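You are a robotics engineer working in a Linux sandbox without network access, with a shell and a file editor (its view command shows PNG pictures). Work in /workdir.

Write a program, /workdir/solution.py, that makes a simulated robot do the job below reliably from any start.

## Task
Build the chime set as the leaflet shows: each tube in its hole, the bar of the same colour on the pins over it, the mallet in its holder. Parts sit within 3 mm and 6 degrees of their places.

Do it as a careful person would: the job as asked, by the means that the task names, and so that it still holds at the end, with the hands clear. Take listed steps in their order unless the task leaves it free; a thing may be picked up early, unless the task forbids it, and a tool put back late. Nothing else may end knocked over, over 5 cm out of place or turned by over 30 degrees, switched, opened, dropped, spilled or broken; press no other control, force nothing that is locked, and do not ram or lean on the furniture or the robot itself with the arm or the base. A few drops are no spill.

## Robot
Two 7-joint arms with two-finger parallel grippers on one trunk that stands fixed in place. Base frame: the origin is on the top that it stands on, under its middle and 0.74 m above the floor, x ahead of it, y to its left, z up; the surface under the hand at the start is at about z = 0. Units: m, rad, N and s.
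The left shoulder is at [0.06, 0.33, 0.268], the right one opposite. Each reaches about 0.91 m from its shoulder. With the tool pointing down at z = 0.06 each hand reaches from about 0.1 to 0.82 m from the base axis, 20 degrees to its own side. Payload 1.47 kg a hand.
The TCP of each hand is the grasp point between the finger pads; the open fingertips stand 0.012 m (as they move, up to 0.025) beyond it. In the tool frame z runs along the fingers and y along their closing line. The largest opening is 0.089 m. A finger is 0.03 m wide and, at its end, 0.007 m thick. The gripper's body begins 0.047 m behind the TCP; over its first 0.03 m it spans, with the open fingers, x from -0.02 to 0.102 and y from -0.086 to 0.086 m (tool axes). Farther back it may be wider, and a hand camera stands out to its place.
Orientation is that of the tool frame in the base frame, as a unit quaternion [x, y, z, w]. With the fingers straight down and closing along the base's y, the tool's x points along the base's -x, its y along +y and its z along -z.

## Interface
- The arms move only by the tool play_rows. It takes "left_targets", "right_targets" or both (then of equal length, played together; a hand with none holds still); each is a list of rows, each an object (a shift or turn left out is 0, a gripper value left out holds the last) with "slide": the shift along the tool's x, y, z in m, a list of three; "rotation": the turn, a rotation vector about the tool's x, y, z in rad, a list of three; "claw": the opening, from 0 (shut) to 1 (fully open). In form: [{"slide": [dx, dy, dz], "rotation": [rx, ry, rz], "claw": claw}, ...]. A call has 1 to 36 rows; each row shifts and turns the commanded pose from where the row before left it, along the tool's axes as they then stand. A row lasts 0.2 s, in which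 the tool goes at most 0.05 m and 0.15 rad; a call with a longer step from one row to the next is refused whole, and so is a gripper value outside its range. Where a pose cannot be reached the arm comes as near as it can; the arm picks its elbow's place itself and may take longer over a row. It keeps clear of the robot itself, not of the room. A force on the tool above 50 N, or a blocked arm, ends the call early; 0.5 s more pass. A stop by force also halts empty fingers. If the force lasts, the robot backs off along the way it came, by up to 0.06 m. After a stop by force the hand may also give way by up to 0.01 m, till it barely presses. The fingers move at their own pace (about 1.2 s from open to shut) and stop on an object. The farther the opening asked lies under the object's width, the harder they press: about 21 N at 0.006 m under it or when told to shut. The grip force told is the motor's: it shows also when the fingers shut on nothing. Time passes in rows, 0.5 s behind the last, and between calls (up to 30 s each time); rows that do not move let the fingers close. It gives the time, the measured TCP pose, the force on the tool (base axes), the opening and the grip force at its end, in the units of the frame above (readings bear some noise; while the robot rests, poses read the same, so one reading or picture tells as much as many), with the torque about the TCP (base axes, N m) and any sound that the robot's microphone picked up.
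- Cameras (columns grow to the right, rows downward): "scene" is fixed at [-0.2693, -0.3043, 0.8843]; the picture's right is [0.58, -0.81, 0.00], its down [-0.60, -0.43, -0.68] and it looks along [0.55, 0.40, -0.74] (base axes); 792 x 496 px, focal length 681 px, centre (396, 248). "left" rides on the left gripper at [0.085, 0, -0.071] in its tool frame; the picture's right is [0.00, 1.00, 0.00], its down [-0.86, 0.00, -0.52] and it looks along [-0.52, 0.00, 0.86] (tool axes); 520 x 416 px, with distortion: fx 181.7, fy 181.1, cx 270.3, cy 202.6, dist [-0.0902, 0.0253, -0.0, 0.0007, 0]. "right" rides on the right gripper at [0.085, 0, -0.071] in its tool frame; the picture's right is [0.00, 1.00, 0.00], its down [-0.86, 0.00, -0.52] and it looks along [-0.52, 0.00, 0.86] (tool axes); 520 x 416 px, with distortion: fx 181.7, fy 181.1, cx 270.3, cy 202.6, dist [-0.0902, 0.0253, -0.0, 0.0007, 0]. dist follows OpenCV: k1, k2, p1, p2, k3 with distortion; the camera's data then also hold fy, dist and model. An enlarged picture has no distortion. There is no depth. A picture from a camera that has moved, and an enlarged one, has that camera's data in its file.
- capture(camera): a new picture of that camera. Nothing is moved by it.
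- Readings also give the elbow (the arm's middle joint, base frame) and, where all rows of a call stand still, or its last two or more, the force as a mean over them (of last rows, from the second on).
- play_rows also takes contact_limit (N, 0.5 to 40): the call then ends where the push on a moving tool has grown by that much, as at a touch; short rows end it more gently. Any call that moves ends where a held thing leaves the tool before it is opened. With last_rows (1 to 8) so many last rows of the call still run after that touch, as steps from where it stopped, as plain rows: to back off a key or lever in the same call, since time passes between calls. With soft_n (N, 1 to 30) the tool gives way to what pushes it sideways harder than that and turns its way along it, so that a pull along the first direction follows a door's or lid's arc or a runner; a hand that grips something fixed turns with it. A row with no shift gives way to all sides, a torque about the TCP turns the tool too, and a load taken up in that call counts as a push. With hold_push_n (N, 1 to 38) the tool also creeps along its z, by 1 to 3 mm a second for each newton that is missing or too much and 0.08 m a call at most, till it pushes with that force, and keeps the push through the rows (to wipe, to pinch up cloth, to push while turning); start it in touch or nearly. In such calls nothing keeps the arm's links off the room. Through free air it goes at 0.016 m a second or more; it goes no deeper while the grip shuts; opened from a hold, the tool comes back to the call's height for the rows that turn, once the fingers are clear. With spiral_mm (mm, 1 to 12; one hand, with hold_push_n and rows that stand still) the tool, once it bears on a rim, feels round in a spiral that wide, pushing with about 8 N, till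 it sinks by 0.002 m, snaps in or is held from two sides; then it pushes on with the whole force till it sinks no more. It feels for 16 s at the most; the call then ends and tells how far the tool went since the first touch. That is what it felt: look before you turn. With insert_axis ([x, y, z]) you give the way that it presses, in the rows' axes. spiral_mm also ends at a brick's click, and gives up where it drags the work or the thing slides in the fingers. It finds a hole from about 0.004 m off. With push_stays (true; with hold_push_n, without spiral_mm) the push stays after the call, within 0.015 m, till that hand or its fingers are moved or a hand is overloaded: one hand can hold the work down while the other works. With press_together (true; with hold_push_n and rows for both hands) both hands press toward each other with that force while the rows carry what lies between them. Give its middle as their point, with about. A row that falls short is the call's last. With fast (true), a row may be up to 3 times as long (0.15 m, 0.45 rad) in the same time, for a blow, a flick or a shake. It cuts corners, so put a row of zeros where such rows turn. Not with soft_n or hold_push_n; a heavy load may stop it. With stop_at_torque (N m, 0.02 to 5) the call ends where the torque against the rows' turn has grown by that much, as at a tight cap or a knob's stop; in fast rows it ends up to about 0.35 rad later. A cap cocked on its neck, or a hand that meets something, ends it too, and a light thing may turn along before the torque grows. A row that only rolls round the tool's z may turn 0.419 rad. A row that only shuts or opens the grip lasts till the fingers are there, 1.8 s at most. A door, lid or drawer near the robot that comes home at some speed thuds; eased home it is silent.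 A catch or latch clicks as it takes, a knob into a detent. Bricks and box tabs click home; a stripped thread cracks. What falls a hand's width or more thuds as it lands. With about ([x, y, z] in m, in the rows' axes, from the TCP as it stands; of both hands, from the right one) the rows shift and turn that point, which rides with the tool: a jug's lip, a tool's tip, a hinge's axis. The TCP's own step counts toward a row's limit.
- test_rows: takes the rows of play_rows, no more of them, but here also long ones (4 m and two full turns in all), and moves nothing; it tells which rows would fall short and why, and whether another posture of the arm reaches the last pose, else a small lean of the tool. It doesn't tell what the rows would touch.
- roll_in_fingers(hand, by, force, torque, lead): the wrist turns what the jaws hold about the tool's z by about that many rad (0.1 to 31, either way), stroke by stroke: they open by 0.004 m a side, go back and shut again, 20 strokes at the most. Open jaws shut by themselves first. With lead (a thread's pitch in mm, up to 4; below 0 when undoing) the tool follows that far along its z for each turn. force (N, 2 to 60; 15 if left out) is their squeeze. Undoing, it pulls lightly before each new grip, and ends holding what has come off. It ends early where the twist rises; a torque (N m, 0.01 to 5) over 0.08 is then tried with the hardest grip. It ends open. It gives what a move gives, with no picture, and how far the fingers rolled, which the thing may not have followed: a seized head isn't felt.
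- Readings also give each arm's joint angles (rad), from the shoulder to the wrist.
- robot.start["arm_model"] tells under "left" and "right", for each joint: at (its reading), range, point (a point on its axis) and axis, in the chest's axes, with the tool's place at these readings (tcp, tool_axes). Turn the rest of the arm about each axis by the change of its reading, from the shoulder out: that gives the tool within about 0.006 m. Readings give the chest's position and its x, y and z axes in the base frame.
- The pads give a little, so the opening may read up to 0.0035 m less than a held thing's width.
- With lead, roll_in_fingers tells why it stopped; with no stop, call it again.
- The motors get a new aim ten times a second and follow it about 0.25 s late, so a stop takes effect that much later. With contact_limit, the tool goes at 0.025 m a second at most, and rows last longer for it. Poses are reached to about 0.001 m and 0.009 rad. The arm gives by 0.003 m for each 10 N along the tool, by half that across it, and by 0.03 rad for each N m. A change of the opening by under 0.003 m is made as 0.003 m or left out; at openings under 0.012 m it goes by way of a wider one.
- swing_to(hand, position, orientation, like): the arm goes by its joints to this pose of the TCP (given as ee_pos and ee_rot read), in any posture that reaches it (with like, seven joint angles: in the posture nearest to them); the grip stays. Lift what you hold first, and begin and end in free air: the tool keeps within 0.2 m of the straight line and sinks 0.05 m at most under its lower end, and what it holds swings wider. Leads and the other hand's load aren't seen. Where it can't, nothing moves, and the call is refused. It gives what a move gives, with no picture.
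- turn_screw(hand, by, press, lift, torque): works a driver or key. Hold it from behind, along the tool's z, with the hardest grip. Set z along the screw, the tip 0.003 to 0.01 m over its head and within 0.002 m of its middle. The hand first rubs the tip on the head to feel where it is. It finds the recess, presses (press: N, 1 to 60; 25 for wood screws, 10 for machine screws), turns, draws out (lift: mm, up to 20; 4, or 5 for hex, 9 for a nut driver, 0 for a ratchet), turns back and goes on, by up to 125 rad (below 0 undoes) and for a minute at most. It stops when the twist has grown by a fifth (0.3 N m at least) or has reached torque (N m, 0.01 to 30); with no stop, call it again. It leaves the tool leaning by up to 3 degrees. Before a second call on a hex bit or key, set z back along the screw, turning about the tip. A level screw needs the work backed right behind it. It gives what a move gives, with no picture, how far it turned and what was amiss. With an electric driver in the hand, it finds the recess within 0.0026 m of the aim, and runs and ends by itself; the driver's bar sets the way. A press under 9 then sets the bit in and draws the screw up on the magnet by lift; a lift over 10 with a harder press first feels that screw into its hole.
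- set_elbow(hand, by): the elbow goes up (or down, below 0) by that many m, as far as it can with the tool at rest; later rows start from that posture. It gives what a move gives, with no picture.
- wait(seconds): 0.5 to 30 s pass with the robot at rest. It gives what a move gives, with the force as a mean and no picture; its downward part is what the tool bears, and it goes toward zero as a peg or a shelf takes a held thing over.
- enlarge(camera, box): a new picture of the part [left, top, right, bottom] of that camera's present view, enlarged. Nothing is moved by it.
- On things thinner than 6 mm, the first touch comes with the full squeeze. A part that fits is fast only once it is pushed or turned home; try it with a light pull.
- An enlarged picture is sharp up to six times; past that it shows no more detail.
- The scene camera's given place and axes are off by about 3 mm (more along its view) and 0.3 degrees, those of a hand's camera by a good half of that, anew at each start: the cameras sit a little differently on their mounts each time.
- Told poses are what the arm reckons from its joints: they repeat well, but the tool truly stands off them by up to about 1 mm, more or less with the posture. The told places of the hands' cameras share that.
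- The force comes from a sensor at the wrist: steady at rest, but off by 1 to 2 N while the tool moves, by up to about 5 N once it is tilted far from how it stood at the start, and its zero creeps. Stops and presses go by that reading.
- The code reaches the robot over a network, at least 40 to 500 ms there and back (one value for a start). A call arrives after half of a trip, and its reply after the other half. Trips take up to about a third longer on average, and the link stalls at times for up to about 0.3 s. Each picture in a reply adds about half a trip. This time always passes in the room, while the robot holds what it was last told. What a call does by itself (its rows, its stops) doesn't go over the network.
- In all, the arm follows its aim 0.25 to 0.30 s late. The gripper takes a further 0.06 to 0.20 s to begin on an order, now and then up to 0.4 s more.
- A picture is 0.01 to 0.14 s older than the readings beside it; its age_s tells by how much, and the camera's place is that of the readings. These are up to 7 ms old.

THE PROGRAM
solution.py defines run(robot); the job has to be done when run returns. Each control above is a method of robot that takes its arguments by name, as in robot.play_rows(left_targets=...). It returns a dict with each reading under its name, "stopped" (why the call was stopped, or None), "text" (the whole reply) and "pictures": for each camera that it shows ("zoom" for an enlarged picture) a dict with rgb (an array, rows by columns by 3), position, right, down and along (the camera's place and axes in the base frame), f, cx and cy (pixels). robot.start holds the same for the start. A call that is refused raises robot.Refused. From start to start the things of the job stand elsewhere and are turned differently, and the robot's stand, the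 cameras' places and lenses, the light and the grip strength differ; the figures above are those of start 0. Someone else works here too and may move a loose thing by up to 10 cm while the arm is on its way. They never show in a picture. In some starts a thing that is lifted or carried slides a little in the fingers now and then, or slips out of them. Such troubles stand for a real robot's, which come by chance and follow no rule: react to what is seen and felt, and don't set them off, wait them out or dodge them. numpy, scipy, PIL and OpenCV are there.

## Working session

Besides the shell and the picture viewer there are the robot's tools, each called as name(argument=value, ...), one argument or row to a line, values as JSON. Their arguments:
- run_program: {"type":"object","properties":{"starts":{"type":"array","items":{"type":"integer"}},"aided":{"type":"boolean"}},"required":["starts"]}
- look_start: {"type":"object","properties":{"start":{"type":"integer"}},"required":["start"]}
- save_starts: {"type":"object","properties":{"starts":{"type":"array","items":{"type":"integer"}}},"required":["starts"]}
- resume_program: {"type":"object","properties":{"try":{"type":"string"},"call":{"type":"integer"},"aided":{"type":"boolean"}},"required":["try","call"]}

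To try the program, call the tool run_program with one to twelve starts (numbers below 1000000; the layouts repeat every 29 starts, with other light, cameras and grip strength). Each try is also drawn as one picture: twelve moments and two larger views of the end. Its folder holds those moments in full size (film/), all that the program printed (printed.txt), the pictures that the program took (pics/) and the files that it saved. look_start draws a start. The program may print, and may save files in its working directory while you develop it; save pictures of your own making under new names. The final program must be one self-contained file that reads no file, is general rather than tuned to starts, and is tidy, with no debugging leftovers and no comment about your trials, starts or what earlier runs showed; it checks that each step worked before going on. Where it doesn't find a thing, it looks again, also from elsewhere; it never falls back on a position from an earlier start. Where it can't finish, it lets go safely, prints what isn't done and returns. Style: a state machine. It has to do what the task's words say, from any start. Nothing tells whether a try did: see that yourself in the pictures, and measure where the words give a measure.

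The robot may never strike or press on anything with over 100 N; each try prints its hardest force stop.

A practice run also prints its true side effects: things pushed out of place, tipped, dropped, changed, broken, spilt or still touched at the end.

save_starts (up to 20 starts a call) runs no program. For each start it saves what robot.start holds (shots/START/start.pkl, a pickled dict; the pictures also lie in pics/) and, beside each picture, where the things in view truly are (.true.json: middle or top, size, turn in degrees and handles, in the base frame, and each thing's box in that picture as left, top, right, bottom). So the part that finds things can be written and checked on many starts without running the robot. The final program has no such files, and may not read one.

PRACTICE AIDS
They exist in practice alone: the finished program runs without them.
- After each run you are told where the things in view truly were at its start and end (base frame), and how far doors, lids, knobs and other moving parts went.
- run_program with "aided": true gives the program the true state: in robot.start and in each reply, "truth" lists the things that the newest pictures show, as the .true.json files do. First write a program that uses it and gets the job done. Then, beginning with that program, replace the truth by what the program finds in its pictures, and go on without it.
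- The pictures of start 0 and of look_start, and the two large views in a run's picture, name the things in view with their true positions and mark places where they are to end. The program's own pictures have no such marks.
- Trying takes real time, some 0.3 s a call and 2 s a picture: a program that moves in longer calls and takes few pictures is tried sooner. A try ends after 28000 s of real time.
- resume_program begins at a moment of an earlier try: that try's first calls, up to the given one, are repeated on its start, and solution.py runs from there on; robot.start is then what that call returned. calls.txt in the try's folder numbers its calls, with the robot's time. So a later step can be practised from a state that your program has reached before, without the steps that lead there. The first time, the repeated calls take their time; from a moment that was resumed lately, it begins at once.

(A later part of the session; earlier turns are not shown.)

View /workdir/view/m1.png

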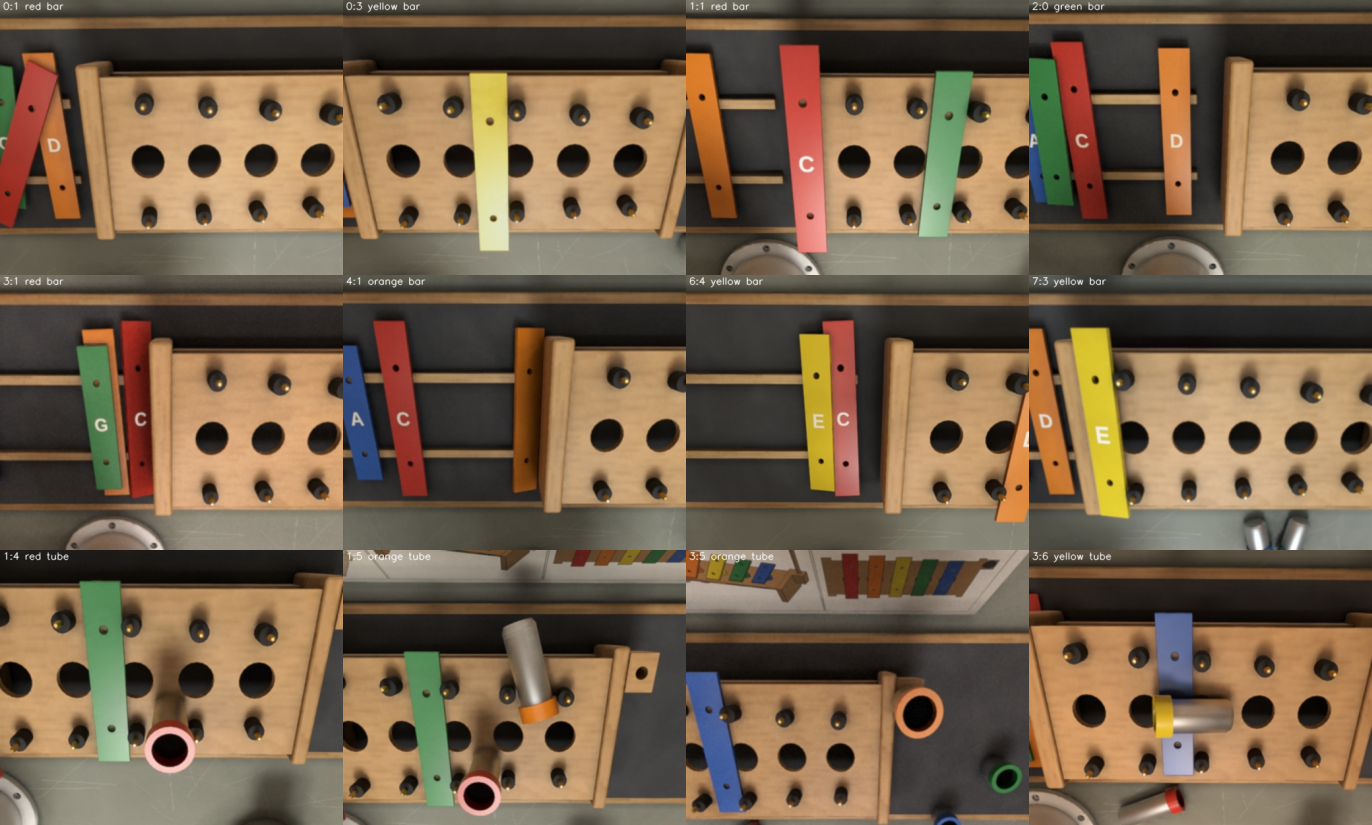

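```bash
cd /workdir; ls; wc -l src/*.py; cat mk.sh; cat src/a_geometry.py src/b_things.py
```

```text
dev
mk.sh
pics
runs
shots
solution.py
src
start0
view
  209 src/a_geometry.py
  233 src/b_things.py
  152 src/c_vision.py
  169 src/d_arm.py
  299 src/e_planner.py
  348 src/f_job.py
 1410 total
#!/bin/sh
cd /workdir
if [ "$1" = clean ]; then cat src/[a-y]_*.py > solution.py; else cat src/[a-y]_*.py dev/debug.py > solution.py; fi
python3 -m py_compile solution.py && rm -rf __pycache__ && wc -l solution.py
"""Builds the chime set: tubes into their holes, bars onto the pins, mallet into its holder.

Lengths are in millimetres and angles in radians; poses are 4x4 matrices in the base frame.
Things are found by fitting their outlines to the pictures of the hand cameras. Moves are
checked against a model of the room and by the robot's own row test before they are played.
"""
import contextlib
import functools
import itertools
from collections import namedtuple

import cv2
import numpy as np
from scipy.spatial.transform import Rotation

# ---------------------------------------------------------------- the kit

Note = namedtuple("Note", "colour hues tube_length bar_length pin_span hole_y")
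NOTES = (
    Note("red", (-25, 14), 75, 158, 43.7, 90),
    Note("orange", (15, 37), 66, 149, 41.25, 45),
    Note("yellow", (39, 70), 58, 141, 38.9, 0),
    Note("green", (78, 175), 48, 129, 35.7, -45),
    Note("blue", (195, 265), 42, 122, 33.7, -90),
)
WOOD_HUES = (18, 42)
BOARD_TOP, RACK_TOP, DECK_TOP = 12, 22, 86.5
HOLE_RADIUS, POST_RADIUS, POST_HEIGHT, PIN_TOP = 13.12, 6.3, 17.2, 29.5
HOLDER, HOLDER_RADIUS, HOLDER_DEPTH = np.array([50.0, -149, 4]), 4.7, 34
COLLAR_RADIUS, COLLAR_HEIGHT, BORE_RADIUS, TUBE_RADIUS, FILLET = 15.17, 12, 11.05, 12.5, 3.3
BAR_WIDTH, BAR_HEIGHT, BAR_HOLE_RADIUS = 26, 5, 2.75
BALL_RADIUS, SHAFT_RADIUS, SHAFT_LENGTH = 11.75, 3.95, 165

# ---------------------------------------------------------------- geometry

X, Y, Z = np.eye(3)
DOWN = np.diag([-1.0, 1.0, -1.0])


def unit(v):
    return v / np.maximum(np.linalg.norm(v, axis=-1, keepdims=True), 1e-9)


def turn(vector):
    return cv2.Rodrigues(np.array(vector, float))[0]


def turn_vector(matrix):
    sine = (matrix - matrix.T)[(2, 0, 1), (1, 2, 0)] / 2
    if np.trace(matrix) < -0.9:
        return cv2.Rodrigues(matrix)[0].ravel()
    return unit(sine) * np.arctan2(np.linalg.norm(sine), (np.trace(matrix) - 1) / 2)


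def turn_between(a, b):
    """The least turn that takes direction a to direction b."""
    normal = np.cross(a, b)
    return turn(unit(normal) * np.arctan2(np.linalg.norm(normal), a @ b))


def wrap(angle):
    return (angle + np.pi) % (2 * np.pi) - np.pi


def heading(angle):
    return np.array([np.cos(angle), np.sin(angle), 0.0])


def pose(position, rotation=np.eye(3)):
    matrix = np.eye(4)
    matrix[:3, :3], matrix[:3, 3] = rotation, position
    return matrix


def shifted(matrix, shift):
    return pose(matrix[:3, 3] + shift, matrix[:3, :3])


def inverse(matrix):
    return pose(-matrix[:3, 3] @ matrix[:3, :3], matrix[:3, :3].T)


def apply(matrix, points):
    return np.asarray(points, float) @ matrix[:3, :3].T + matrix[:3, 3]


def distance(a, b):
    return np.linalg.norm(a[:3, 3] - b[:3, 3])


def tool_pose(position, yaw=0.0, pitch=0.0, roll=0.0):
    """With no turn the fingers point down, close along y, and the camera is on the robot's side."""
    return pose(position, turn(yaw * Z) @ turn(pitch * Y) @ turn(roll * X) @ DOWN)


def tool_angles(tool):
    r = tool[:3, :3] @ DOWN
    return np.array([np.arctan2(r[1, 0], r[0, 0]), -np.arcsin(r[2, 0]), np.arctan2(r[2, 1], r[2, 2])])


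def lean(tool):
    return np.arccos(np.clip(-tool[2, 2], -1, 1))


def blend(a, b, share):
    """The pose that lies a share of the way from a to b."""
    spin = turn_vector(b[:3, :3] @ a[:3, :3].T)
    return pose(a[:3, 3] + share * (b - a)[:3, 3], turn(share * spin) @ a[:3, :3])


def between(waypoints, step, angle):
    """Poses along straight legs through the waypoints, at most step and angle apart."""
    path = [waypoints[0]]
    for a, b in zip(waypoints, waypoints[1:]):
        shift, spin = b[:3, 3] - a[:3, 3], turn_vector(b[:3, :3] @ a[:3, :3].T)
        count = int(np.ceil(max(np.linalg.norm(shift) / step, np.linalg.norm(spin) / angle) - 1e-3))
        path += [pose(a[:3, 3] + shift * k / count, turn(spin * k / count) @ a[:3, :3]) for k in range(1, count + 1)]
    return path


def grid(step, reach_x, reach_y, reach_z=0):
    """Points in a box about the origin."""
    axes = [np.arange(-(r // step), r // step + 1) * step for r in (reach_x, reach_y, reach_z)]
    return np.stack(np.meshgrid(*axes, indexing="ij"), -1).reshape(-1, 3).astype(float)


Solid = namedtuple("Solid", "pose half round")


def box(x, y, z):
    """A box, given by its three ranges."""
    ranges = np.sort(np.array([x, y, z], float))
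    return Solid(pose(ranges.mean(1)), np.diff(ranges)[:, 0] / 2, False)


def cylinder(x, y, radius, z):
    return box((x - radius, x + radius), (y - radius, y + radius), z)._replace(round=True)


def rod(start, end, radius):
    start, end = np.array(start, float), np.array(end, float)
    half = np.array([radius, radius, np.linalg.norm(end - start) / 2 + radius])
    return Solid(pose((start + end) / 2, turn_between(Z, unit(end - start))), half, True)


def placed(matrix, solids, grow=0):
    return [Solid(matrix @ s.pose, s.half + grow, s.round) for s in solids]


def balls(solids, least=3.5):
    """Balls (x, y, z, radius) that fill the solids."""
    rows = []
    for solid in solids:
        radius = max(solid.half[0] if solid.round else solid.half.min(), least)
        spans = np.maximum(solid.half - radius, 0)
        axes = [np.linspace(-s, s, int(np.ceil(1.5 * s / radius)) + 1) for s in spans]
        rows += [[*apply(solid.pose, point), radius] for point in itertools.product(*axes)]
    return np.array(rows).reshape(-1, 4)


def carried(spheres, path):
    """Balls that ride on the tool, at each pose of a path."""
    path = np.array(path)
    centres = spheres[:, :3] @ path[:, :3, :3].transpose(0, 2, 1) + path[:, None, :3, 3]
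    return np.dstack([centres, np.tile(spheres[:, 3], (len(path), 1))])


def clearance(spheres, solids, horizon=30):
    """The least gap between each ball and the solids, up to the horizon."""
    flat = spheres.reshape(-1, 4)
    gaps = np.full(len(flat), float(horizon))
    low = (flat[:, :3] - flat[:, 3:]).min(0) - horizon
    high = (flat[:, :3] + flat[:, 3:]).max(0) + horizon
    for solid in solids:
        centre, rotation = solid.pose[:3, 3], solid.pose[:3, :3]
        extent = np.abs(rotation) @ solid.half
        if (centre + extent < low).any() or (centre - extent > high).any():
            continue
        x, y, z = np.abs(rotation.T @ (flat[:, :3] - centre).T)
        if solid.round:
            x = y = np.hypot(x, y) - solid.half[0]
            across = np.maximum(x, 0)
        else:
            x, y = x - solid.half[0], y - solid.half[1]
            across = np.hypot(np.maximum(x, 0), np.maximum(y, 0))
        z = z - solid.half[2]
        depth = np.minimum(np.maximum(np.maximum(x, y), z), 0)
        gaps = np.minimum(gaps, np.hypot(across, np.maximum(z, 0)) + depth - flat[:, 3])
    return gaps.reshape(spheres.shape[:-1])


def hidden(eye, points, solids):
    """Which points have a solid between them and the eye."""
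    covered = np.zeros(len(points), bool)
    for solid in solids:
        half, rotation = solid.half - 0.4, solid.pose[:3, :3]
        origin = (eye - solid.pose[:3, 3]) @ rotation
        rays = (points - eye) @ rotation + 1e-9
        a, b = (-half - origin) / rays, (half - origin) / rays
        enter, leave = np.minimum(a, b).max(1), np.maximum(a, b).min(1)
        if solid.round:
            square = (rays[:, :2] ** 2).sum(1)
            middle = -(rays[:, :2] @ origin[:2]) / square
            chord = np.sqrt(np.maximum(middle ** 2 - (origin[:2] @ origin[:2] - half[0] ** 2) / square, 0))
            enter, leave = np.maximum(enter, middle - chord), np.minimum(leave, middle + chord)
        covered |= (enter < leave) & (enter < 1) & (enter > 0)
    return covered


# ---------------------------------------------------------------- things and their outlines

# An edge point is a row: place, tangent, outward direction, and what tells inside from outside.
ANY, DARK, BRIGHT, TINT = range(4)


def arc(centre, radius, start, end, count, kind, outward=0):
    angles = start + (np.arange(count) + 0.5) / count * (end - start)
    radial = np.stack([np.cos(angles), np.sin(angles), np.zeros(count)], 1)
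    tangent = radial[:, [1, 0, 2]] * (-1, 1, 0)
    return np.column_stack([centre + radius * radial, tangent, radial + outward * Z, np.full(count, kind)])


def circle(centre, radius, count, kind):
    return arc(np.array(centre, float), radius, 0, 2 * np.pi, count, kind)


def line(start, end, outward, count, kind):
    start, end = np.array(start, float), np.array(end, float)
    points = start + np.outer((np.arange(count) + 0.5) / count, end - start)
    return np.column_stack([points, np.tile([*unit(end - start), *outward, kind], (count, 1))])


def cylinder_outline(x, y, radius, low, high, eye, count, kind):
    """The silhouette of a cylinder along z: the two sides, the high end and the low end."""
    facing = np.arctan2(eye[1] - y, eye[0] - x)
    spread = np.arccos(radius / max(np.hypot(eye[0] - x, eye[1] - y), radius))
    edges = []
    for side in (1, -1):
        outward = heading(facing + side * spread)
        foot = np.array([x, y, 0]) + radius * outward
        steps = int(np.clip(count * (high - low) / (3 * radius), 2, 1.5 * count))
        edges.append(line(foot + low * Z, foot + high * Z, outward, steps, kind)[:steps if spread else 0])
    for z, sense in ((high, 1), (low, -1)):
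        end = facing + (2 * np.pi - spread if sense * (eye[2] - z) > 0 else -spread)
        steps = int(count * abs(end - facing - spread) / np.pi)
        edges.append(arc(np.array([x, y, z]), radius, facing + spread, end, steps, kind, sense))
    return edges


def ball_outline(centre, radius, eye, count, kind):
    sight = eye - centre
    share = radius / np.linalg.norm(sight)
    edges = circle(share * radius * Z, radius * np.sqrt(1 - share ** 2), count, kind)
    return moved_edges(pose(centre, turn_between(Z, unit(sight))), edges)


def box_outline(half_x, half_y, height, eye, spacing):
    """The edges of a flat, coloured box whose top is at z = 0; a side that shows has two."""
    edges = []
    for outward, along, reach, span in ((X, Y, half_x, half_y), (Y, X, half_y, half_x)):
        for normal in (outward, -outward):
            start, end = (normal * reach + sense * along * (span - 2) for sense in (-1, 1))
            count = max(int(2 * span / spacing), 6)
            for z in (0, -height) if eye @ normal > reach else (0,):
                edges.append(line(start + z * Z, end + z * Z, normal, count // (1 + (eye @ normal > reach)), TINT))
    return edges


def moved_edges(matrix, edges):
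    rotation = matrix[:3, :3].T
    return np.column_stack([apply(matrix, edges[:, :3]), edges[:, 3:6] @ rotation,
                            edges[:, 6:9] @ rotation, edges[:, 9]])


class Thing:
    """Something with a body of solids and an outline, both in its own axes."""
    hues = WOOD_HUES
    least_share = 0  # so much of the outline has to show for a full score
    body = ()
    pose = None

    def solids(self, grow=0):
        return [] if self.pose is None else placed(self.pose, self.body, grow)


class Frame(Thing):
    """Origin: the middle hole, on the deck."""
    name = "frame"

    def __init__(self):
        self.posts = [(side * note.pin_span, note.hole_y) for note in NOTES for side in (1, -1)]
        self.body = [box((-68, 68), (-126, 126), (-12, 0)),
                     box((-68, 68), (124, 137), (-75, 6)), box((-68, 68), (-137, -124), (-75, 6)),
                     box((36, 64), (-161, -137), (-36, HOLDER[2]))]
        for x, y in self.posts:
            self.body += [cylinder(x, y, POST_RADIUS, (0, POST_HEIGHT)), cylinder(x, y, 2.4, (0, PIN_TOP))]

    def outline(self, eye):
        edges = [circle((0, note.hole_y, 0), HOLE_RADIUS, 20, DARK) for note in NOTES]
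        for x, y in self.posts:
            edges += cylinder_outline(x, y, POST_RADIUS, 0, POST_HEIGHT, eye, 5, DARK)
        return edges + [circle(HOLDER, HOLDER_RADIUS, 20, DARK)]


class Leaflet(Thing):
    """A folded card. Origin: the middle of its front foot; it leans back toward +x."""
    name = "leaflet"
    ridge = np.array([71.0, 0, 297])
    face = pose(ridge / 2, turn_between(Z, unit(ridge)))
    body = [*placed(face, [box((0, 8), (-210, 210), (-153, 153))]), box((40, 110), (-210, 210), (0, 150)),
            box((68, 95), (-210, 210), (0, 297))]

    def outline(self, eye):
        left, right = 210 * Y, -210 * Y
        return [line(left, left + self.ridge, Y, 30, BRIGHT), line(right, right + self.ridge, -Y, 30, BRIGHT),
                line(left + self.ridge, right + self.ridge, unit(self.ridge), 30, BRIGHT),
                line(left, right, -unit(self.ridge), 30, BRIGHT)]


class Bench(Thing):
    """The work board with its rack and the mallet's stand, and the furniture round it.

    Origin: on the table, under the frame's middle hole.
    """
    name = "bench"
    leaflet = pose((116, -9, 0))
    stand, stand_top = np.array([55.0, -359, BOARD_TOP]), 52
    supports = [box((-900, 900), (-900, 900), (-100, 0)), box((-103, 103), (-407, 389), (-5, BOARD_TOP)),
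                box((-41, -29), (160, 376), (0, RACK_TOP)), box((29, 41), (160, 376), (0, RACK_TOP))]
    body = [cylinder(*stand[:2], 12.5, (0, stand_top)), box((229, 400), (-900, 900), (0, 900)),
            box((182, 240), (-487, -451), (115, 455)), box((90, 400), (595, 900), (0, 900)),
            box((135, 185), (-620, -570), (0, 900)), box((135, 185), (552, 600), (0, 900))]


class Part(Thing):
    """A thing that goes onto the frame: foot first, down by travel from the mouth of its seat.

    Its colour shows at mark. rests() lists the ways it can rest on a level surface, the usual one first,
    each with the shifts over which a patch of its colour leaves its place open.
    """
    seat, foot, mark, travel = np.eye(4), np.zeros(3), np.zeros(3), 0
    sidestep = -22  # how far beside its seat it is held so that the seat shows in the picture
    play = 4.5  # seen this near to its seat, at the seat's height, it can only be in it
    least_share = 0.6
    tries = 0


class Tube(Part):
    """Origin: the middle of the collar's top; z points from the foot to the collar."""
    sidestep = 0

    def __init__(self, note):
        self.name, self.hues = note.colour + " tube", note.hues
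        self.length = note.tube_length
        self.body = [cylinder(0, 0, COLLAR_RADIUS, (-COLLAR_HEIGHT, 0)),
                     cylinder(0, 0, TUBE_RADIUS, (-self.length, -COLLAR_HEIGHT))]
        self.seat = pose((0, note.hole_y, COLLAR_HEIGHT))
        self.foot, self.mark, self.travel = -self.length * Z, -4 * Z, self.length - COLLAR_HEIGHT

    def lying(self, middle, direction):
        """The pose in which it lies on a surface at middle, with its collar toward the direction."""
        axis = unit(direction + Z * (COLLAR_RADIUS - TUBE_RADIUS) / self.travel)
        foot = middle - direction * self.length / 2 + TUBE_RADIUS * Z
        return pose(foot + axis * self.length, turn_between(Z, axis))

    def rests(self):
        lying = [self.lying(np.zeros(3), heading(angle)) for angle in np.radians(np.arange(0, 360, 15))]
        return [(at, grid(2, 12, 12)) for at in (pose(self.length * Z), *lying, pose(np.zeros(3), DOWN))]

    def outline(self, eye):
        edges = cylinder_outline(0, 0, COLLAR_RADIUS, -COLLAR_HEIGHT, 0, eye, 20, TINT)
        side, other, _, foot = cylinder_outline(0, 0, TUBE_RADIUS, FILLET - self.length, -COLLAR_HEIGHT, eye, 12, ANY)
        radial = foot[:, 6:9] * (1, 1, 0)
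        normals = unit(np.cross(foot[:, 3:6], foot[:, :3] - eye))
        foot[:, :3] += FILLET * (normals * np.sign((normals * foot[:, 6:9]).sum(1, keepdims=True)) - radial)
        edges += [side, other, foot]
        if unit(eye)[2] > 0.25:
            edges.append(circle((0, 0, 0), BORE_RADIUS, 28, DARK))
        return edges


class Bar(Part):
    """Origin: the middle of the top; x runs along the bar."""
    least_share = 0.8

    def __init__(self, note):
        self.name, self.hues = note.colour + " bar", note.hues
        self.length, self.pin_span = note.bar_length, note.pin_span
        self.body = [box((-self.length / 2, self.length / 2), (-BAR_WIDTH / 2, BAR_WIDTH / 2), (-BAR_HEIGHT, 0))]
        self.seat = pose((0, note.hole_y, POST_HEIGHT + BAR_HEIGHT))
        self.foot, self.travel = -BAR_HEIGHT * Z, PIN_TOP - POST_HEIGHT

    def rests(self):
        turns = [turn(angle * Z) for angle in np.radians(np.arange(0, 180, 5))]
        return [(pose(BAR_HEIGHT * Z, spin), grid(2.5, 70, 10) @ spin.T) for spin in turns]

    def outline(self, eye):
        edges = box_outline(self.length / 2, BAR_WIDTH / 2, BAR_HEIGHT, eye, 5)
        return edges + [circle((side * self.pin_span, 0, 0), BAR_HOLE_RADIUS, 12, ANY) for side in (1, -1)]


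class Mallet(Part):
    """Origin: the middle of the ball; z points from the shaft's foot to the ball."""
    name = "mallet"
    length, play = SHAFT_LENGTH, 11
    body = [cylinder(0, 0, SHAFT_RADIUS, (-length, 0)),
            *[cylinder(0, 0, np.sqrt(BALL_RADIUS ** 2 - z ** 2), (-z, z)) for z in (2, 7, 11)]]
    seat = pose(HOLDER + Z * (length - HOLDER_DEPTH))
    foot, mark, travel = -length * Z, -length / 2 * Z, HOLDER_DEPTH

    def rests(self):
        lying = turn_between(Z, unit(np.array([self.length, 0, BALL_RADIUS - SHAFT_RADIUS])))
        turns = [turn(angle * Z) for angle in np.radians(np.arange(0, 360, 4))]
        return [(pose(BALL_RADIUS * Z, spin @ lying), grid(2.5, 80, 5) @ spin.T) for spin in turns]

    def outline(self, eye):
        side, other, _, foot = cylinder_outline(0, 0, SHAFT_RADIUS, -self.length, -BALL_RADIUS, eye, 16, ANY)
        return [ball_outline(np.zeros(3), BALL_RADIUS, eye, 32, DARK), side, other, foot]


def fingertip(gap):
    """How far the fingertips stand beyond the TCP at this opening."""
    return np.sqrt(55 ** 2 - (gap / 2 - 9) ** 2) - 29.7


def hand_body(gap):
    """The gripper in its tool frame: housing, camera, pads, finger backs and links."""
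    tip, inner, swing = fingertip(gap), gap / 2, np.arcsin((gap / 2 - 9) / 55) + 0.385
    links = np.array([(0, 35, -91), (0, 35 + 50.5 * np.sin(swing), 50.5 * np.cos(swing) - 91),
                      (0, inner + 26, tip - 61), (0, inner + 10, tip - 46)])
    solids = [box((-22, 22), (-51, 51), (-47, -95)), box((-31, 31), (-55, 55), (-70, -135)),
              box((-40, 40), (-50, 50), (-100, -200)), box((-58, -30), (-17, 17), (-78, -123)),
              box((72, 111), (-16, 16), (-61, -98)), rod((35, 0, -120), (78, 0, -90), 12)]
    for side in (1, -1):
        joints = links * (1, side, 1)
        solids += [box((-15, 15), (side * inner, side * (inner + 7)), (tip - 39, tip)),
                   box((-8, 8), (side * (inner + 4), side * (inner + 14.5)), (tip - 45, tip - 8))]
        solids += [rod(a, b, 6.3) for a, b in zip(joints, joints[1:])]
        solids += [rod(joints[-1] + x * X, (x, side * 24, -64), 7) for x in (-7, 7)]
    return solids
```

```bash
cd /workdir; cat src/c_vision.py src/d_arm.py
```

```text
# ---------------------------------------------------------------- pictures

Match = namedtuple("Match", "pose quality seen")
NO_MATCH = Match(None, 0.0, 0)


class View:
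    """A picture with its camera; bias is the shift and turn from the camera's told pose to its true one."""

    def __init__(self, picture, bias=np.zeros(6), blinds=()):
        axes = Rotation.from_matrix(np.array([picture[k] for k in ("right", "down", "along")]).T).as_matrix()
        self.eye, self.axes = 1000 * np.array(picture["position"]) + axes @ bias[:3], axes @ turn(bias[3:])
        self.focal = np.array([picture["f"], picture.get("fy", picture["f"])])
        self.centre = np.array([picture["cx"], picture["cy"]]) - 0.5
        self.distortion = picture.get("dist", (0, 0))[:2]
        self.rgb = cv2.GaussianBlur(np.asarray(picture["rgb"], np.float32), (0, 0), 0.8)
        self.size = np.array(self.rgb.shape[1::-1])
        self.blinds = list(blinds)
        self.layers = {}

    def project(self, points):
        local = (points - self.eye) @ self.axes
        flat = np.clip(local[..., :2] / np.maximum(local[..., 2:], 1), -3, 3)
        square = (flat ** 2).sum(-1, keepdims=True)
        return flat * (1 + square * (self.distortion[0] + square * self.distortion[1])) * self.focal + self.centre

    def shows(self, points, border=3):
        pixels = self.project(points)
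        return ((pixels > border) & (pixels < self.size - 1 - border)).all(-1)

    def sample(self, points, hues):
        """Red, green, blue and the chroma within a range of hues at these points."""
        if hues not in self.layers:
            hue, saturation, value = cv2.split(cv2.cvtColor(self.rgb, cv2.COLOR_RGB2HSV))
            outside = np.abs((hue - sum(hues) / 2 + 180) % 360 - 180) - (hues[1] - hues[0]) / 2
            self.layers[hues] = np.dstack([self.rgb, saturation * value * np.clip(0.5 - outside / 4, 0, 1)])
        pixels = self.project(points).astype(np.float32)
        return cv2.remap(self.layers[hues], pixels, None, cv2.INTER_LINEAR, borderMode=cv2.BORDER_REPLICATE)

    def edges(self, thing, at, others):
        """The thing's visible edge points at a pose, with their normals across the line of sight."""
        edges = moved_edges(at, np.vstack(thing.outline(apply(inverse(at), self.eye))))
        covered = hidden(self.eye, edges[:, :3], placed(at, thing.body) + self.blinds + others)
        edges = edges[~covered & self.shows(edges[:, :3])]
        normals = unit(np.cross(edges[:, 3:6], edges[:, :3] - self.eye))
        normals *= np.sign((normals * edges[:, 6:9]).sum(1, keepdims=True))
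        return edges[:, :3], normals, edges[:, 9].astype(int)

    def pixel_size(self, points):
        return np.linalg.norm(points - self.eye, axis=-1) / self.focal[0]


def tint(samples):
    return samples[..., 3] / (samples[..., :3].max(-1) + 20)


def contrast(inside, outside, kinds):
    """The colour step across edges, and how well (-1 to 1) it is of the kind expected."""
    change = outside - inside
    step = np.sqrt((change[..., :3] ** 2).sum(-1))
    level = (inside[..., :3] + outside[..., :3]).sum(-1) / 6 + 25
    plain, lighter = np.minimum(step / level / 0.35, 1), change[..., :3].sum(-1) / level / 0.7
    tinted = np.maximum(-change[..., 3] / level / 0.2, plain * np.clip(6 * tint(inside), 0.4, 0.6))
    return step, np.clip(np.choose(kinds[:, None], [plain, lighter, -lighter, tinted]), -1, 1)


def seek(view, thing, trials, others):
    """Trials are poses, each with shifts to try; gives the few poses at which the outline meets most contrast."""
    ranked = []
    for at, shifts in trials:
        points, normals, kinds = view.edges(thing, at, others)
        if len(points) < 12:
            continue
        across = (np.maximum(1.5 * view.pixel_size(points), 1.5)[:, None] * normals)[:, None]
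        points = points[:, None] + shifts
        _, fits = contrast(view.sample(points - across, thing.hues), view.sample(points + across, thing.hues), kinds)
        weights = np.where(kinds == ANY, 0.5, 1)
        scores = weights @ (fits * view.shows(points)) / (weights.sum() + 10)
        ranked.append((scores.max(), shifted(at, shifts[scores.argmax()])))
    return [at for _, at in sorted(ranked, key=lambda entry: -entry[0])[:3]]


def find_edges(view, hues, points, normals, kinds, reach):
    """How far along its normal each edge point finds its edge, and how surely."""
    pitch = np.maximum(reach / 10, 0.6 * view.pixel_size(points))
    steps = np.arange(-13, 14)
    profile = view.sample(points[:, None] + (normals * pitch[:, None])[:, None] * steps[:, None], hues)
    pairs = (profile[:, 1:] + profile[:, :-1]) / 2
    step, fits = contrast(pairs[:, :-3], pairs[:, 3:], kinds)
    before, peak, after = step[:, :-2], step[:, 1:-1], step[:, 2:]
    sure = np.where((peak >= before) & (peak > after) & (peak > 5), np.maximum(fits[:, 1:-1], 0), 0)
    offsets = (steps[3:-3] + 0.5 * (before - after) / np.minimum(before - 2 * peak + after, -1e-6)) * pitch[:, None]
    offsets = np.where(sure > 0, offsets, 0)
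    width = np.maximum(reach, 3 * pitch)[:, None]
    best = (sure * peak ** 0.3 * np.exp(-(offsets / width) ** 2)).argmax(1)
    rows = np.arange(len(points))
    return offsets[rows, best], sure[rows, best]


def fit(view, thing, start, spread, reach, others, axes=np.eye(3)):
    """Draws the outline onto the picture's edges, from a pose that is right to about reach.

    spread tells how far the pose may stray from start: three shifts and three turns (degrees) in axes.
    """
    scale = np.kron(np.eye(2), axes.T) / np.r_[spread[:3], np.radians(spread[3:])][:, None]
    prior = scale.T @ scale
    at = start
    for share in (1, 0.7, 0.5, 0.3, 0.2, 0.1, 0.1):
        points, normals, kinds = view.edges(thing, at, others)
        if len(points) < 12:
            return NO_MATCH
        offsets, sure = find_edges(view, thing.hues, points, normals, kinds, max(share * reach, 0.8))
        noise = 0.1 + 0.5 * view.pixel_size(points)
        slopes = np.hstack([normals, np.cross(points - at[:3, 3], normals)])
        stray = np.r_[at[:3, 3] - start[:3, 3], turn_vector(at[:3, :3] @ start[:3, :3].T)]
        change = np.zeros(6)
        for softness in (0.5, 0.25, 0.12, 0.06, 0.03):
            misses = (offsets - slopes @ change) / (noise + softness * share * reach)
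            weights = sure / (1 + misses ** 2) ** 1.5 / (2 * noise) ** 2
            change = np.linalg.solve(slopes.T @ (weights[:, None] * slopes) + prior,
                                     slopes.T @ (weights * offsets) - prior @ stray)
        at = pose(at[:3, 3] + change[:3], turn(change[3:]) @ at[:3, :3])
    agree = np.minimum(2 * sure, 1) * (np.abs(offsets - slopes @ change) < 2.5 * noise)
    weights = np.where(kinds == ANY, 0.5, 1)
    least = thing.least_share * (np.vstack(thing.outline(apply(inverse(at), view.eye)))[:, 9] != ANY).sum()
    inner = (points - normals * np.maximum(2 * view.pixel_size(points), 1.5)[:, None])[kinds == TINT]
    coloured = min((tint(view.sample(inner[None], thing.hues)) > 0.06).mean() / 0.3, 1) if len(inner) else 1
    return Match(at, (0.5 + coloured / 2) * (weights @ agree) / (max(weights.sum(), least) + 3), len(points))


def best_of(matches):
    return max(matches, key=lambda match: match.quality, default=NO_MATCH)


def recognise(view, thing, trials, spread, others, axes=np.eye(3)):
    """The best fit from the most promising of the trials."""
    return best_of(fit(view, thing, at, spread, 3 + view.pixel_size(at[:3, 3]), others, axes)
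                   for at in seek(view, thing, trials, others))


def patches(view, hues, centre, reach):
    """Points about the centre, at its height, where a patch of these hues stands out; the strongest first."""
    cells = centre + grid(3, reach, reach).reshape(2 * (reach // 3) + 1, -1, 3)
    plan = (tint(view.sample(cells, hues)) * view.shows(cells)) ** 2
    near, wide = cv2.GaussianBlur(plan, (0, 0), 2.5), cv2.GaussianBlur(plan, (0, 0), 4)
    flanks = [np.roll(wide, step, (0, 1)) + np.roll(wide, np.negative(step), (0, 1))
              for step in ((13, 0), (0, 13), (9, 9), (9, -9))]
    strength = near - 0.25 * np.max(flanks, 0) - 0.25 * np.mean(flanks, 0)
    peaks = (strength == cv2.dilate(strength, np.ones((11, 11)))) & (strength > 0.002)
    return cells[peaks][np.argsort(-strength[peaks])]


# ---------------------------------------------------------------- the arms

FULL_OPENING = 89
CAMERA_PLACE = np.array([85.0, 0, -71])
CAMERA_AXES = np.array([[0, 1, 0], [-0.8553, 0, -0.5182], [-0.5182, 0, 0.8553]]).T
WRIST = [cylinder(0, 0, 46, (-170, -315))]
MAST = [cylinder(0, 0, 47, (0, 95)), box((-90, 72), (-27, 27), (90, 118)), rod((-10, 0, 120), (-164, 0, 700), 24)]
STAND = MAST + [cylinder(60, y, radius, z) for y in (330, -330) for radius, z in ((64, (0, 12)), (54, (0, 330)))]
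# Balls round the forearm: how far back from the wrist, out along the elbow's axis, out along the wrist's, radius.
FOREARM = np.array([(290, 85, 0, 48), (235, 75, 0, 48), (225, 0, 0, 48), (165, 0, 0, 44),
                    (105, 0, 20, 46), (60, 0, 68, 42), (0, 0, 68, 44), (0, 0, 0, 46)])


def rows_along(path, gap=None):
    """The rows that take the tool along a path of poses."""
    rows = []
    for a, b in zip(path, path[1:]):
        step = inverse(a) @ b
        rows.append({"slide": (step[:3, 3] / 1000).round(6).tolist(), "rotation": turn_vector(step[:3, :3]).round(6).tolist()})
        if gap is not None:
            rows[-1]["claw"] = min(gap / FULL_OPENING, 1)
    return rows


class Arm:
    """One arm: its readings, its kinematics, its moves and its camera."""

    def __init__(self, robot, side):
        self.robot, self.side = robot, side
        model = robot.start["arm_model"][side]
        chest = pose(1000 * np.array(robot.start["chest position"]), np.array(robot.start["chest axes"]).T)
        self.rest_joints, self.limits = np.array(model["at"]), np.array(model["range"])
        self.limits[(0, 2, 3), :] += (-0.3, 0.3)  # the robot gets round these limits by swinging the elbow aside
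        self.axes = unit(np.array(model["axis"]) @ chest[:3, :3].T)
        self.points = apply(chest, 1000 * np.array(model["point"]))
        self.rest_tool = chest @ pose(1000 * np.array(model["tcp"]), turn(turn_vector(np.array(model["tool_axes"]).T)))
        self.shoulder, self.sign = self.points[1], 1 if side == "left" else -1
        self.parking = tool_pose((280, self.sign * 478, 340), -self.sign * np.pi / 2)
        self.lens = {k: v for k, v in robot.start["pictures"][side].items() if k not in ("position", "right", "down", "along")}
        self.bias = np.zeros(6)
        self.aim = None
        self.read(robot.start)

    def read(self, reply):
        side = self.side
        self.tool = pose(1000 * np.array(reply[side + "_ee_pos"]), Rotation.from_quat(reply[side + "_ee_rot"]).as_matrix())
        self.joints = np.array(reply[side + "_joint angles"])
        self.gap = 1000 * reply[side + "_finger_gap"]
        self.force = np.array(reply[side + "_contact_force"])
        # Rows start from the commanded pose, about which the measured one scatters.
        steady = self.aim is not None and not reply["stopped"] and distance(self.aim, self.tool) < 3
        self.aim = blend(self.aim, self.tool, 0.5) if steady else self.tool
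        return reply["stopped"]

    def parked(self):
        return distance(self.tool, self.parking) < 5

    def kinematics(self, joints):
        """The tool's pose, and the points and axes of the joints."""
        rotation, shift = np.eye(3), np.zeros(3)
        points, axes = np.empty((7, 3)), np.empty((7, 3))
        for k, change in enumerate(joints - self.rest_joints):
            points[k], axes[k] = rotation @ self.points[k] + shift, rotation @ self.axes[k]
            rotation = rotation @ turn(self.axes[k] * change)
            shift = points[k] - rotation @ self.points[k]
        return pose(shift, rotation) @ self.rest_tool, points, axes

    def track(self, joints, target):
        """The joints after the least change that takes the tool to a nearby target."""
        tool, points, axes = self.kinematics(joints)
        error = np.r_[(target - tool)[:3, 3] / 1000, turn_vector(target[:3, :3] @ tool[:3, :3].T)]
        slopes = np.hstack([np.cross(axes, tool[:3, 3] - points) / 1000, axes]).T
        return joints + slopes.T @ np.linalg.solve(slopes @ slopes.T + 1e-5 * np.eye(6), error)

    def follow(self, joints, waypoints):
        """The joints at the end of a move and balls round the links on the way, or None if out of reach."""
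        low, high = np.minimum(self.limits[:, 0] + 0.08, joints - 0.02), np.maximum(self.limits[:, 1] - 0.08, joints + 0.02)
        links = []
        for target in between(waypoints, 25, 0.12):
            joints = self.track(joints, target)
            tool, points, axes = self.kinematics(joints)
            if (joints < low).any() or (joints > high).any() or distance(tool, target) > 10:
                return None
            elbow, wrist = points[3], points[5]
            ways = np.array([axes[4] * np.sign(axes[4] @ (elbow - wrist)), self.sign * axes[3], self.sign * axes[5]])
            links += [np.column_stack([wrist + FOREARM[:, :3] @ ways, FOREARM[:, 3]]),
                      [[*(elbow + out * ways[1]), 50] for out in (-35, 30, 85)]]
        return joints, np.vstack(links)

    def outward(self, tool):
        """From the shoulder to the wrist, seen from above."""
        return (tool[:3, 3] - 200 * tool[:3, 2] - self.shoulder)[:2]

    def twist(self, tool):
        """How far the hand is turned from the middle of its range, in which the camera faces away from the shoulder."""
        x, y = self.outward(tool)
        return wrap(tool_angles(tool)[0] + np.pi - np.arctan2(y, x))

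    def turns(self, joints, start, goal):
        """The changes of yaw, pitch and roll from start to goal that do not wind the wrist up; the best first."""
        change = wrap(tool_angles(goal) - tool_angles(start))
        wound = self.sign * joints[6] + wrap(self.twist(start) - self.sign * joints[6])
        a, b = self.outward(start), self.outward(goal)
        sweep = np.arctan2(b[1], b[0]) - np.arctan2(a[1], a[0])
        twist = self.twist(goal)
        return [np.array([end - wound + sweep, *change[1:]])
                for end in (twist, twist - 2 * np.pi * np.sign(twist)) if abs(end) < 3.5]

    def effort(self, tool):
        """How awkward a pose is: very near or far, or with the camera toward the arm's own base."""
        reach, twist = np.linalg.norm(self.outward(tool)), abs(self.twist(tool))
        return max(200 - reach, 0) / 50 + max(reach - 450, 0) / 150 + 0.08 * twist ** 2 + 1.5 * max(twist - 2.3, 0)

    def raise_elbow(self):
        """Undoes the sideways drift of the elbow; far from the shoulder that would wind the arm up."""
        if abs(self.joints[2]) > 0.6 and np.linalg.norm(self.outward(self.tool)) < 400:
            with contextlib.suppress(self.robot.Refused):
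                self.read(self.robot.set_elbow(hand=self.side, by=0.3))

    def allows(self, waypoints):
        """Asks the robot whether the arm gets through these poses."""
        rows = rows_along(between([self.aim] + waypoints, 500, 1.5))
        try:
            return not rows or "every row is in reach" in self.robot.test_rows(**{self.side + "_targets": rows})
        except self.robot.Refused:
            return False

    def play(self, path, gap=None, **options):
        """Plays a row to each pose of a path; returns why the robot stopped early, if it did."""
        for first in range(0, len(path), 36):
            stretch = [self.aim, *path[first:first + 36]]
            self.aim = stretch[-1]
            stopped = self.read(self.robot.play_rows(**{self.side + "_targets": rows_along(stretch, gap)}, **options))
            if stopped:
                return stopped
        return None

    def move(self, waypoints, step=42, gap=None, **options):
        """Goes through the waypoints, pausing at each corner so that it is not cut."""
        path = [self.aim]
        for waypoint in waypoints:
            leg = between([path[-1], waypoint], step, 0.14)[1:]
            if leg and len(path) > 1 and unit((waypoint - path[-1])[:3, 3]) @ unit((path[-1] - path[-2])[:3, 3]) < 0.8:
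                path.append(path[-1])
            path += leg
        return self.play(path[1:], gap, **options)

    def set_gap(self, gap):
        return self.play([self.aim], gap)

    def look(self, points, least_span=0.0):
        """A picture enlarged to the part of the view in which the points lie; None if they are outside it."""
        axes = self.tool[:3, :3] @ CAMERA_AXES
        whole = View(dict(self.lens, position=apply(self.tool, CAMERA_PLACE) / 1000,
                          right=axes[:, 0], down=axes[:, 1], along=axes[:, 2]), self.bias)
        pixels = np.clip(whole.project(np.array(points, float)), 0, whole.size)
        low, high = pixels.min(0), pixels.max(0)
        if (high - low).min() < 2:
            return None
        half = whole.size / 2 * np.clip(((high - low) / whole.size).max(), max(least_span, 1 / 6), 1)
        middle = np.clip((low + high) / 2, half, whole.size - half)
        if half[0] > 0.4 * whole.size[0]:
            picture = self.robot.capture(camera=self.side)["pictures"][self.side]
        else:
            window = np.r_[middle - half, middle + half].round().astype(int).tolist()
            picture = self.robot.enlarge(camera=self.side, box=window)["pictures"]["zoom"]
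        return View(picture, self.bias, placed(self.tool, hand_body(self.gap), 1))
```

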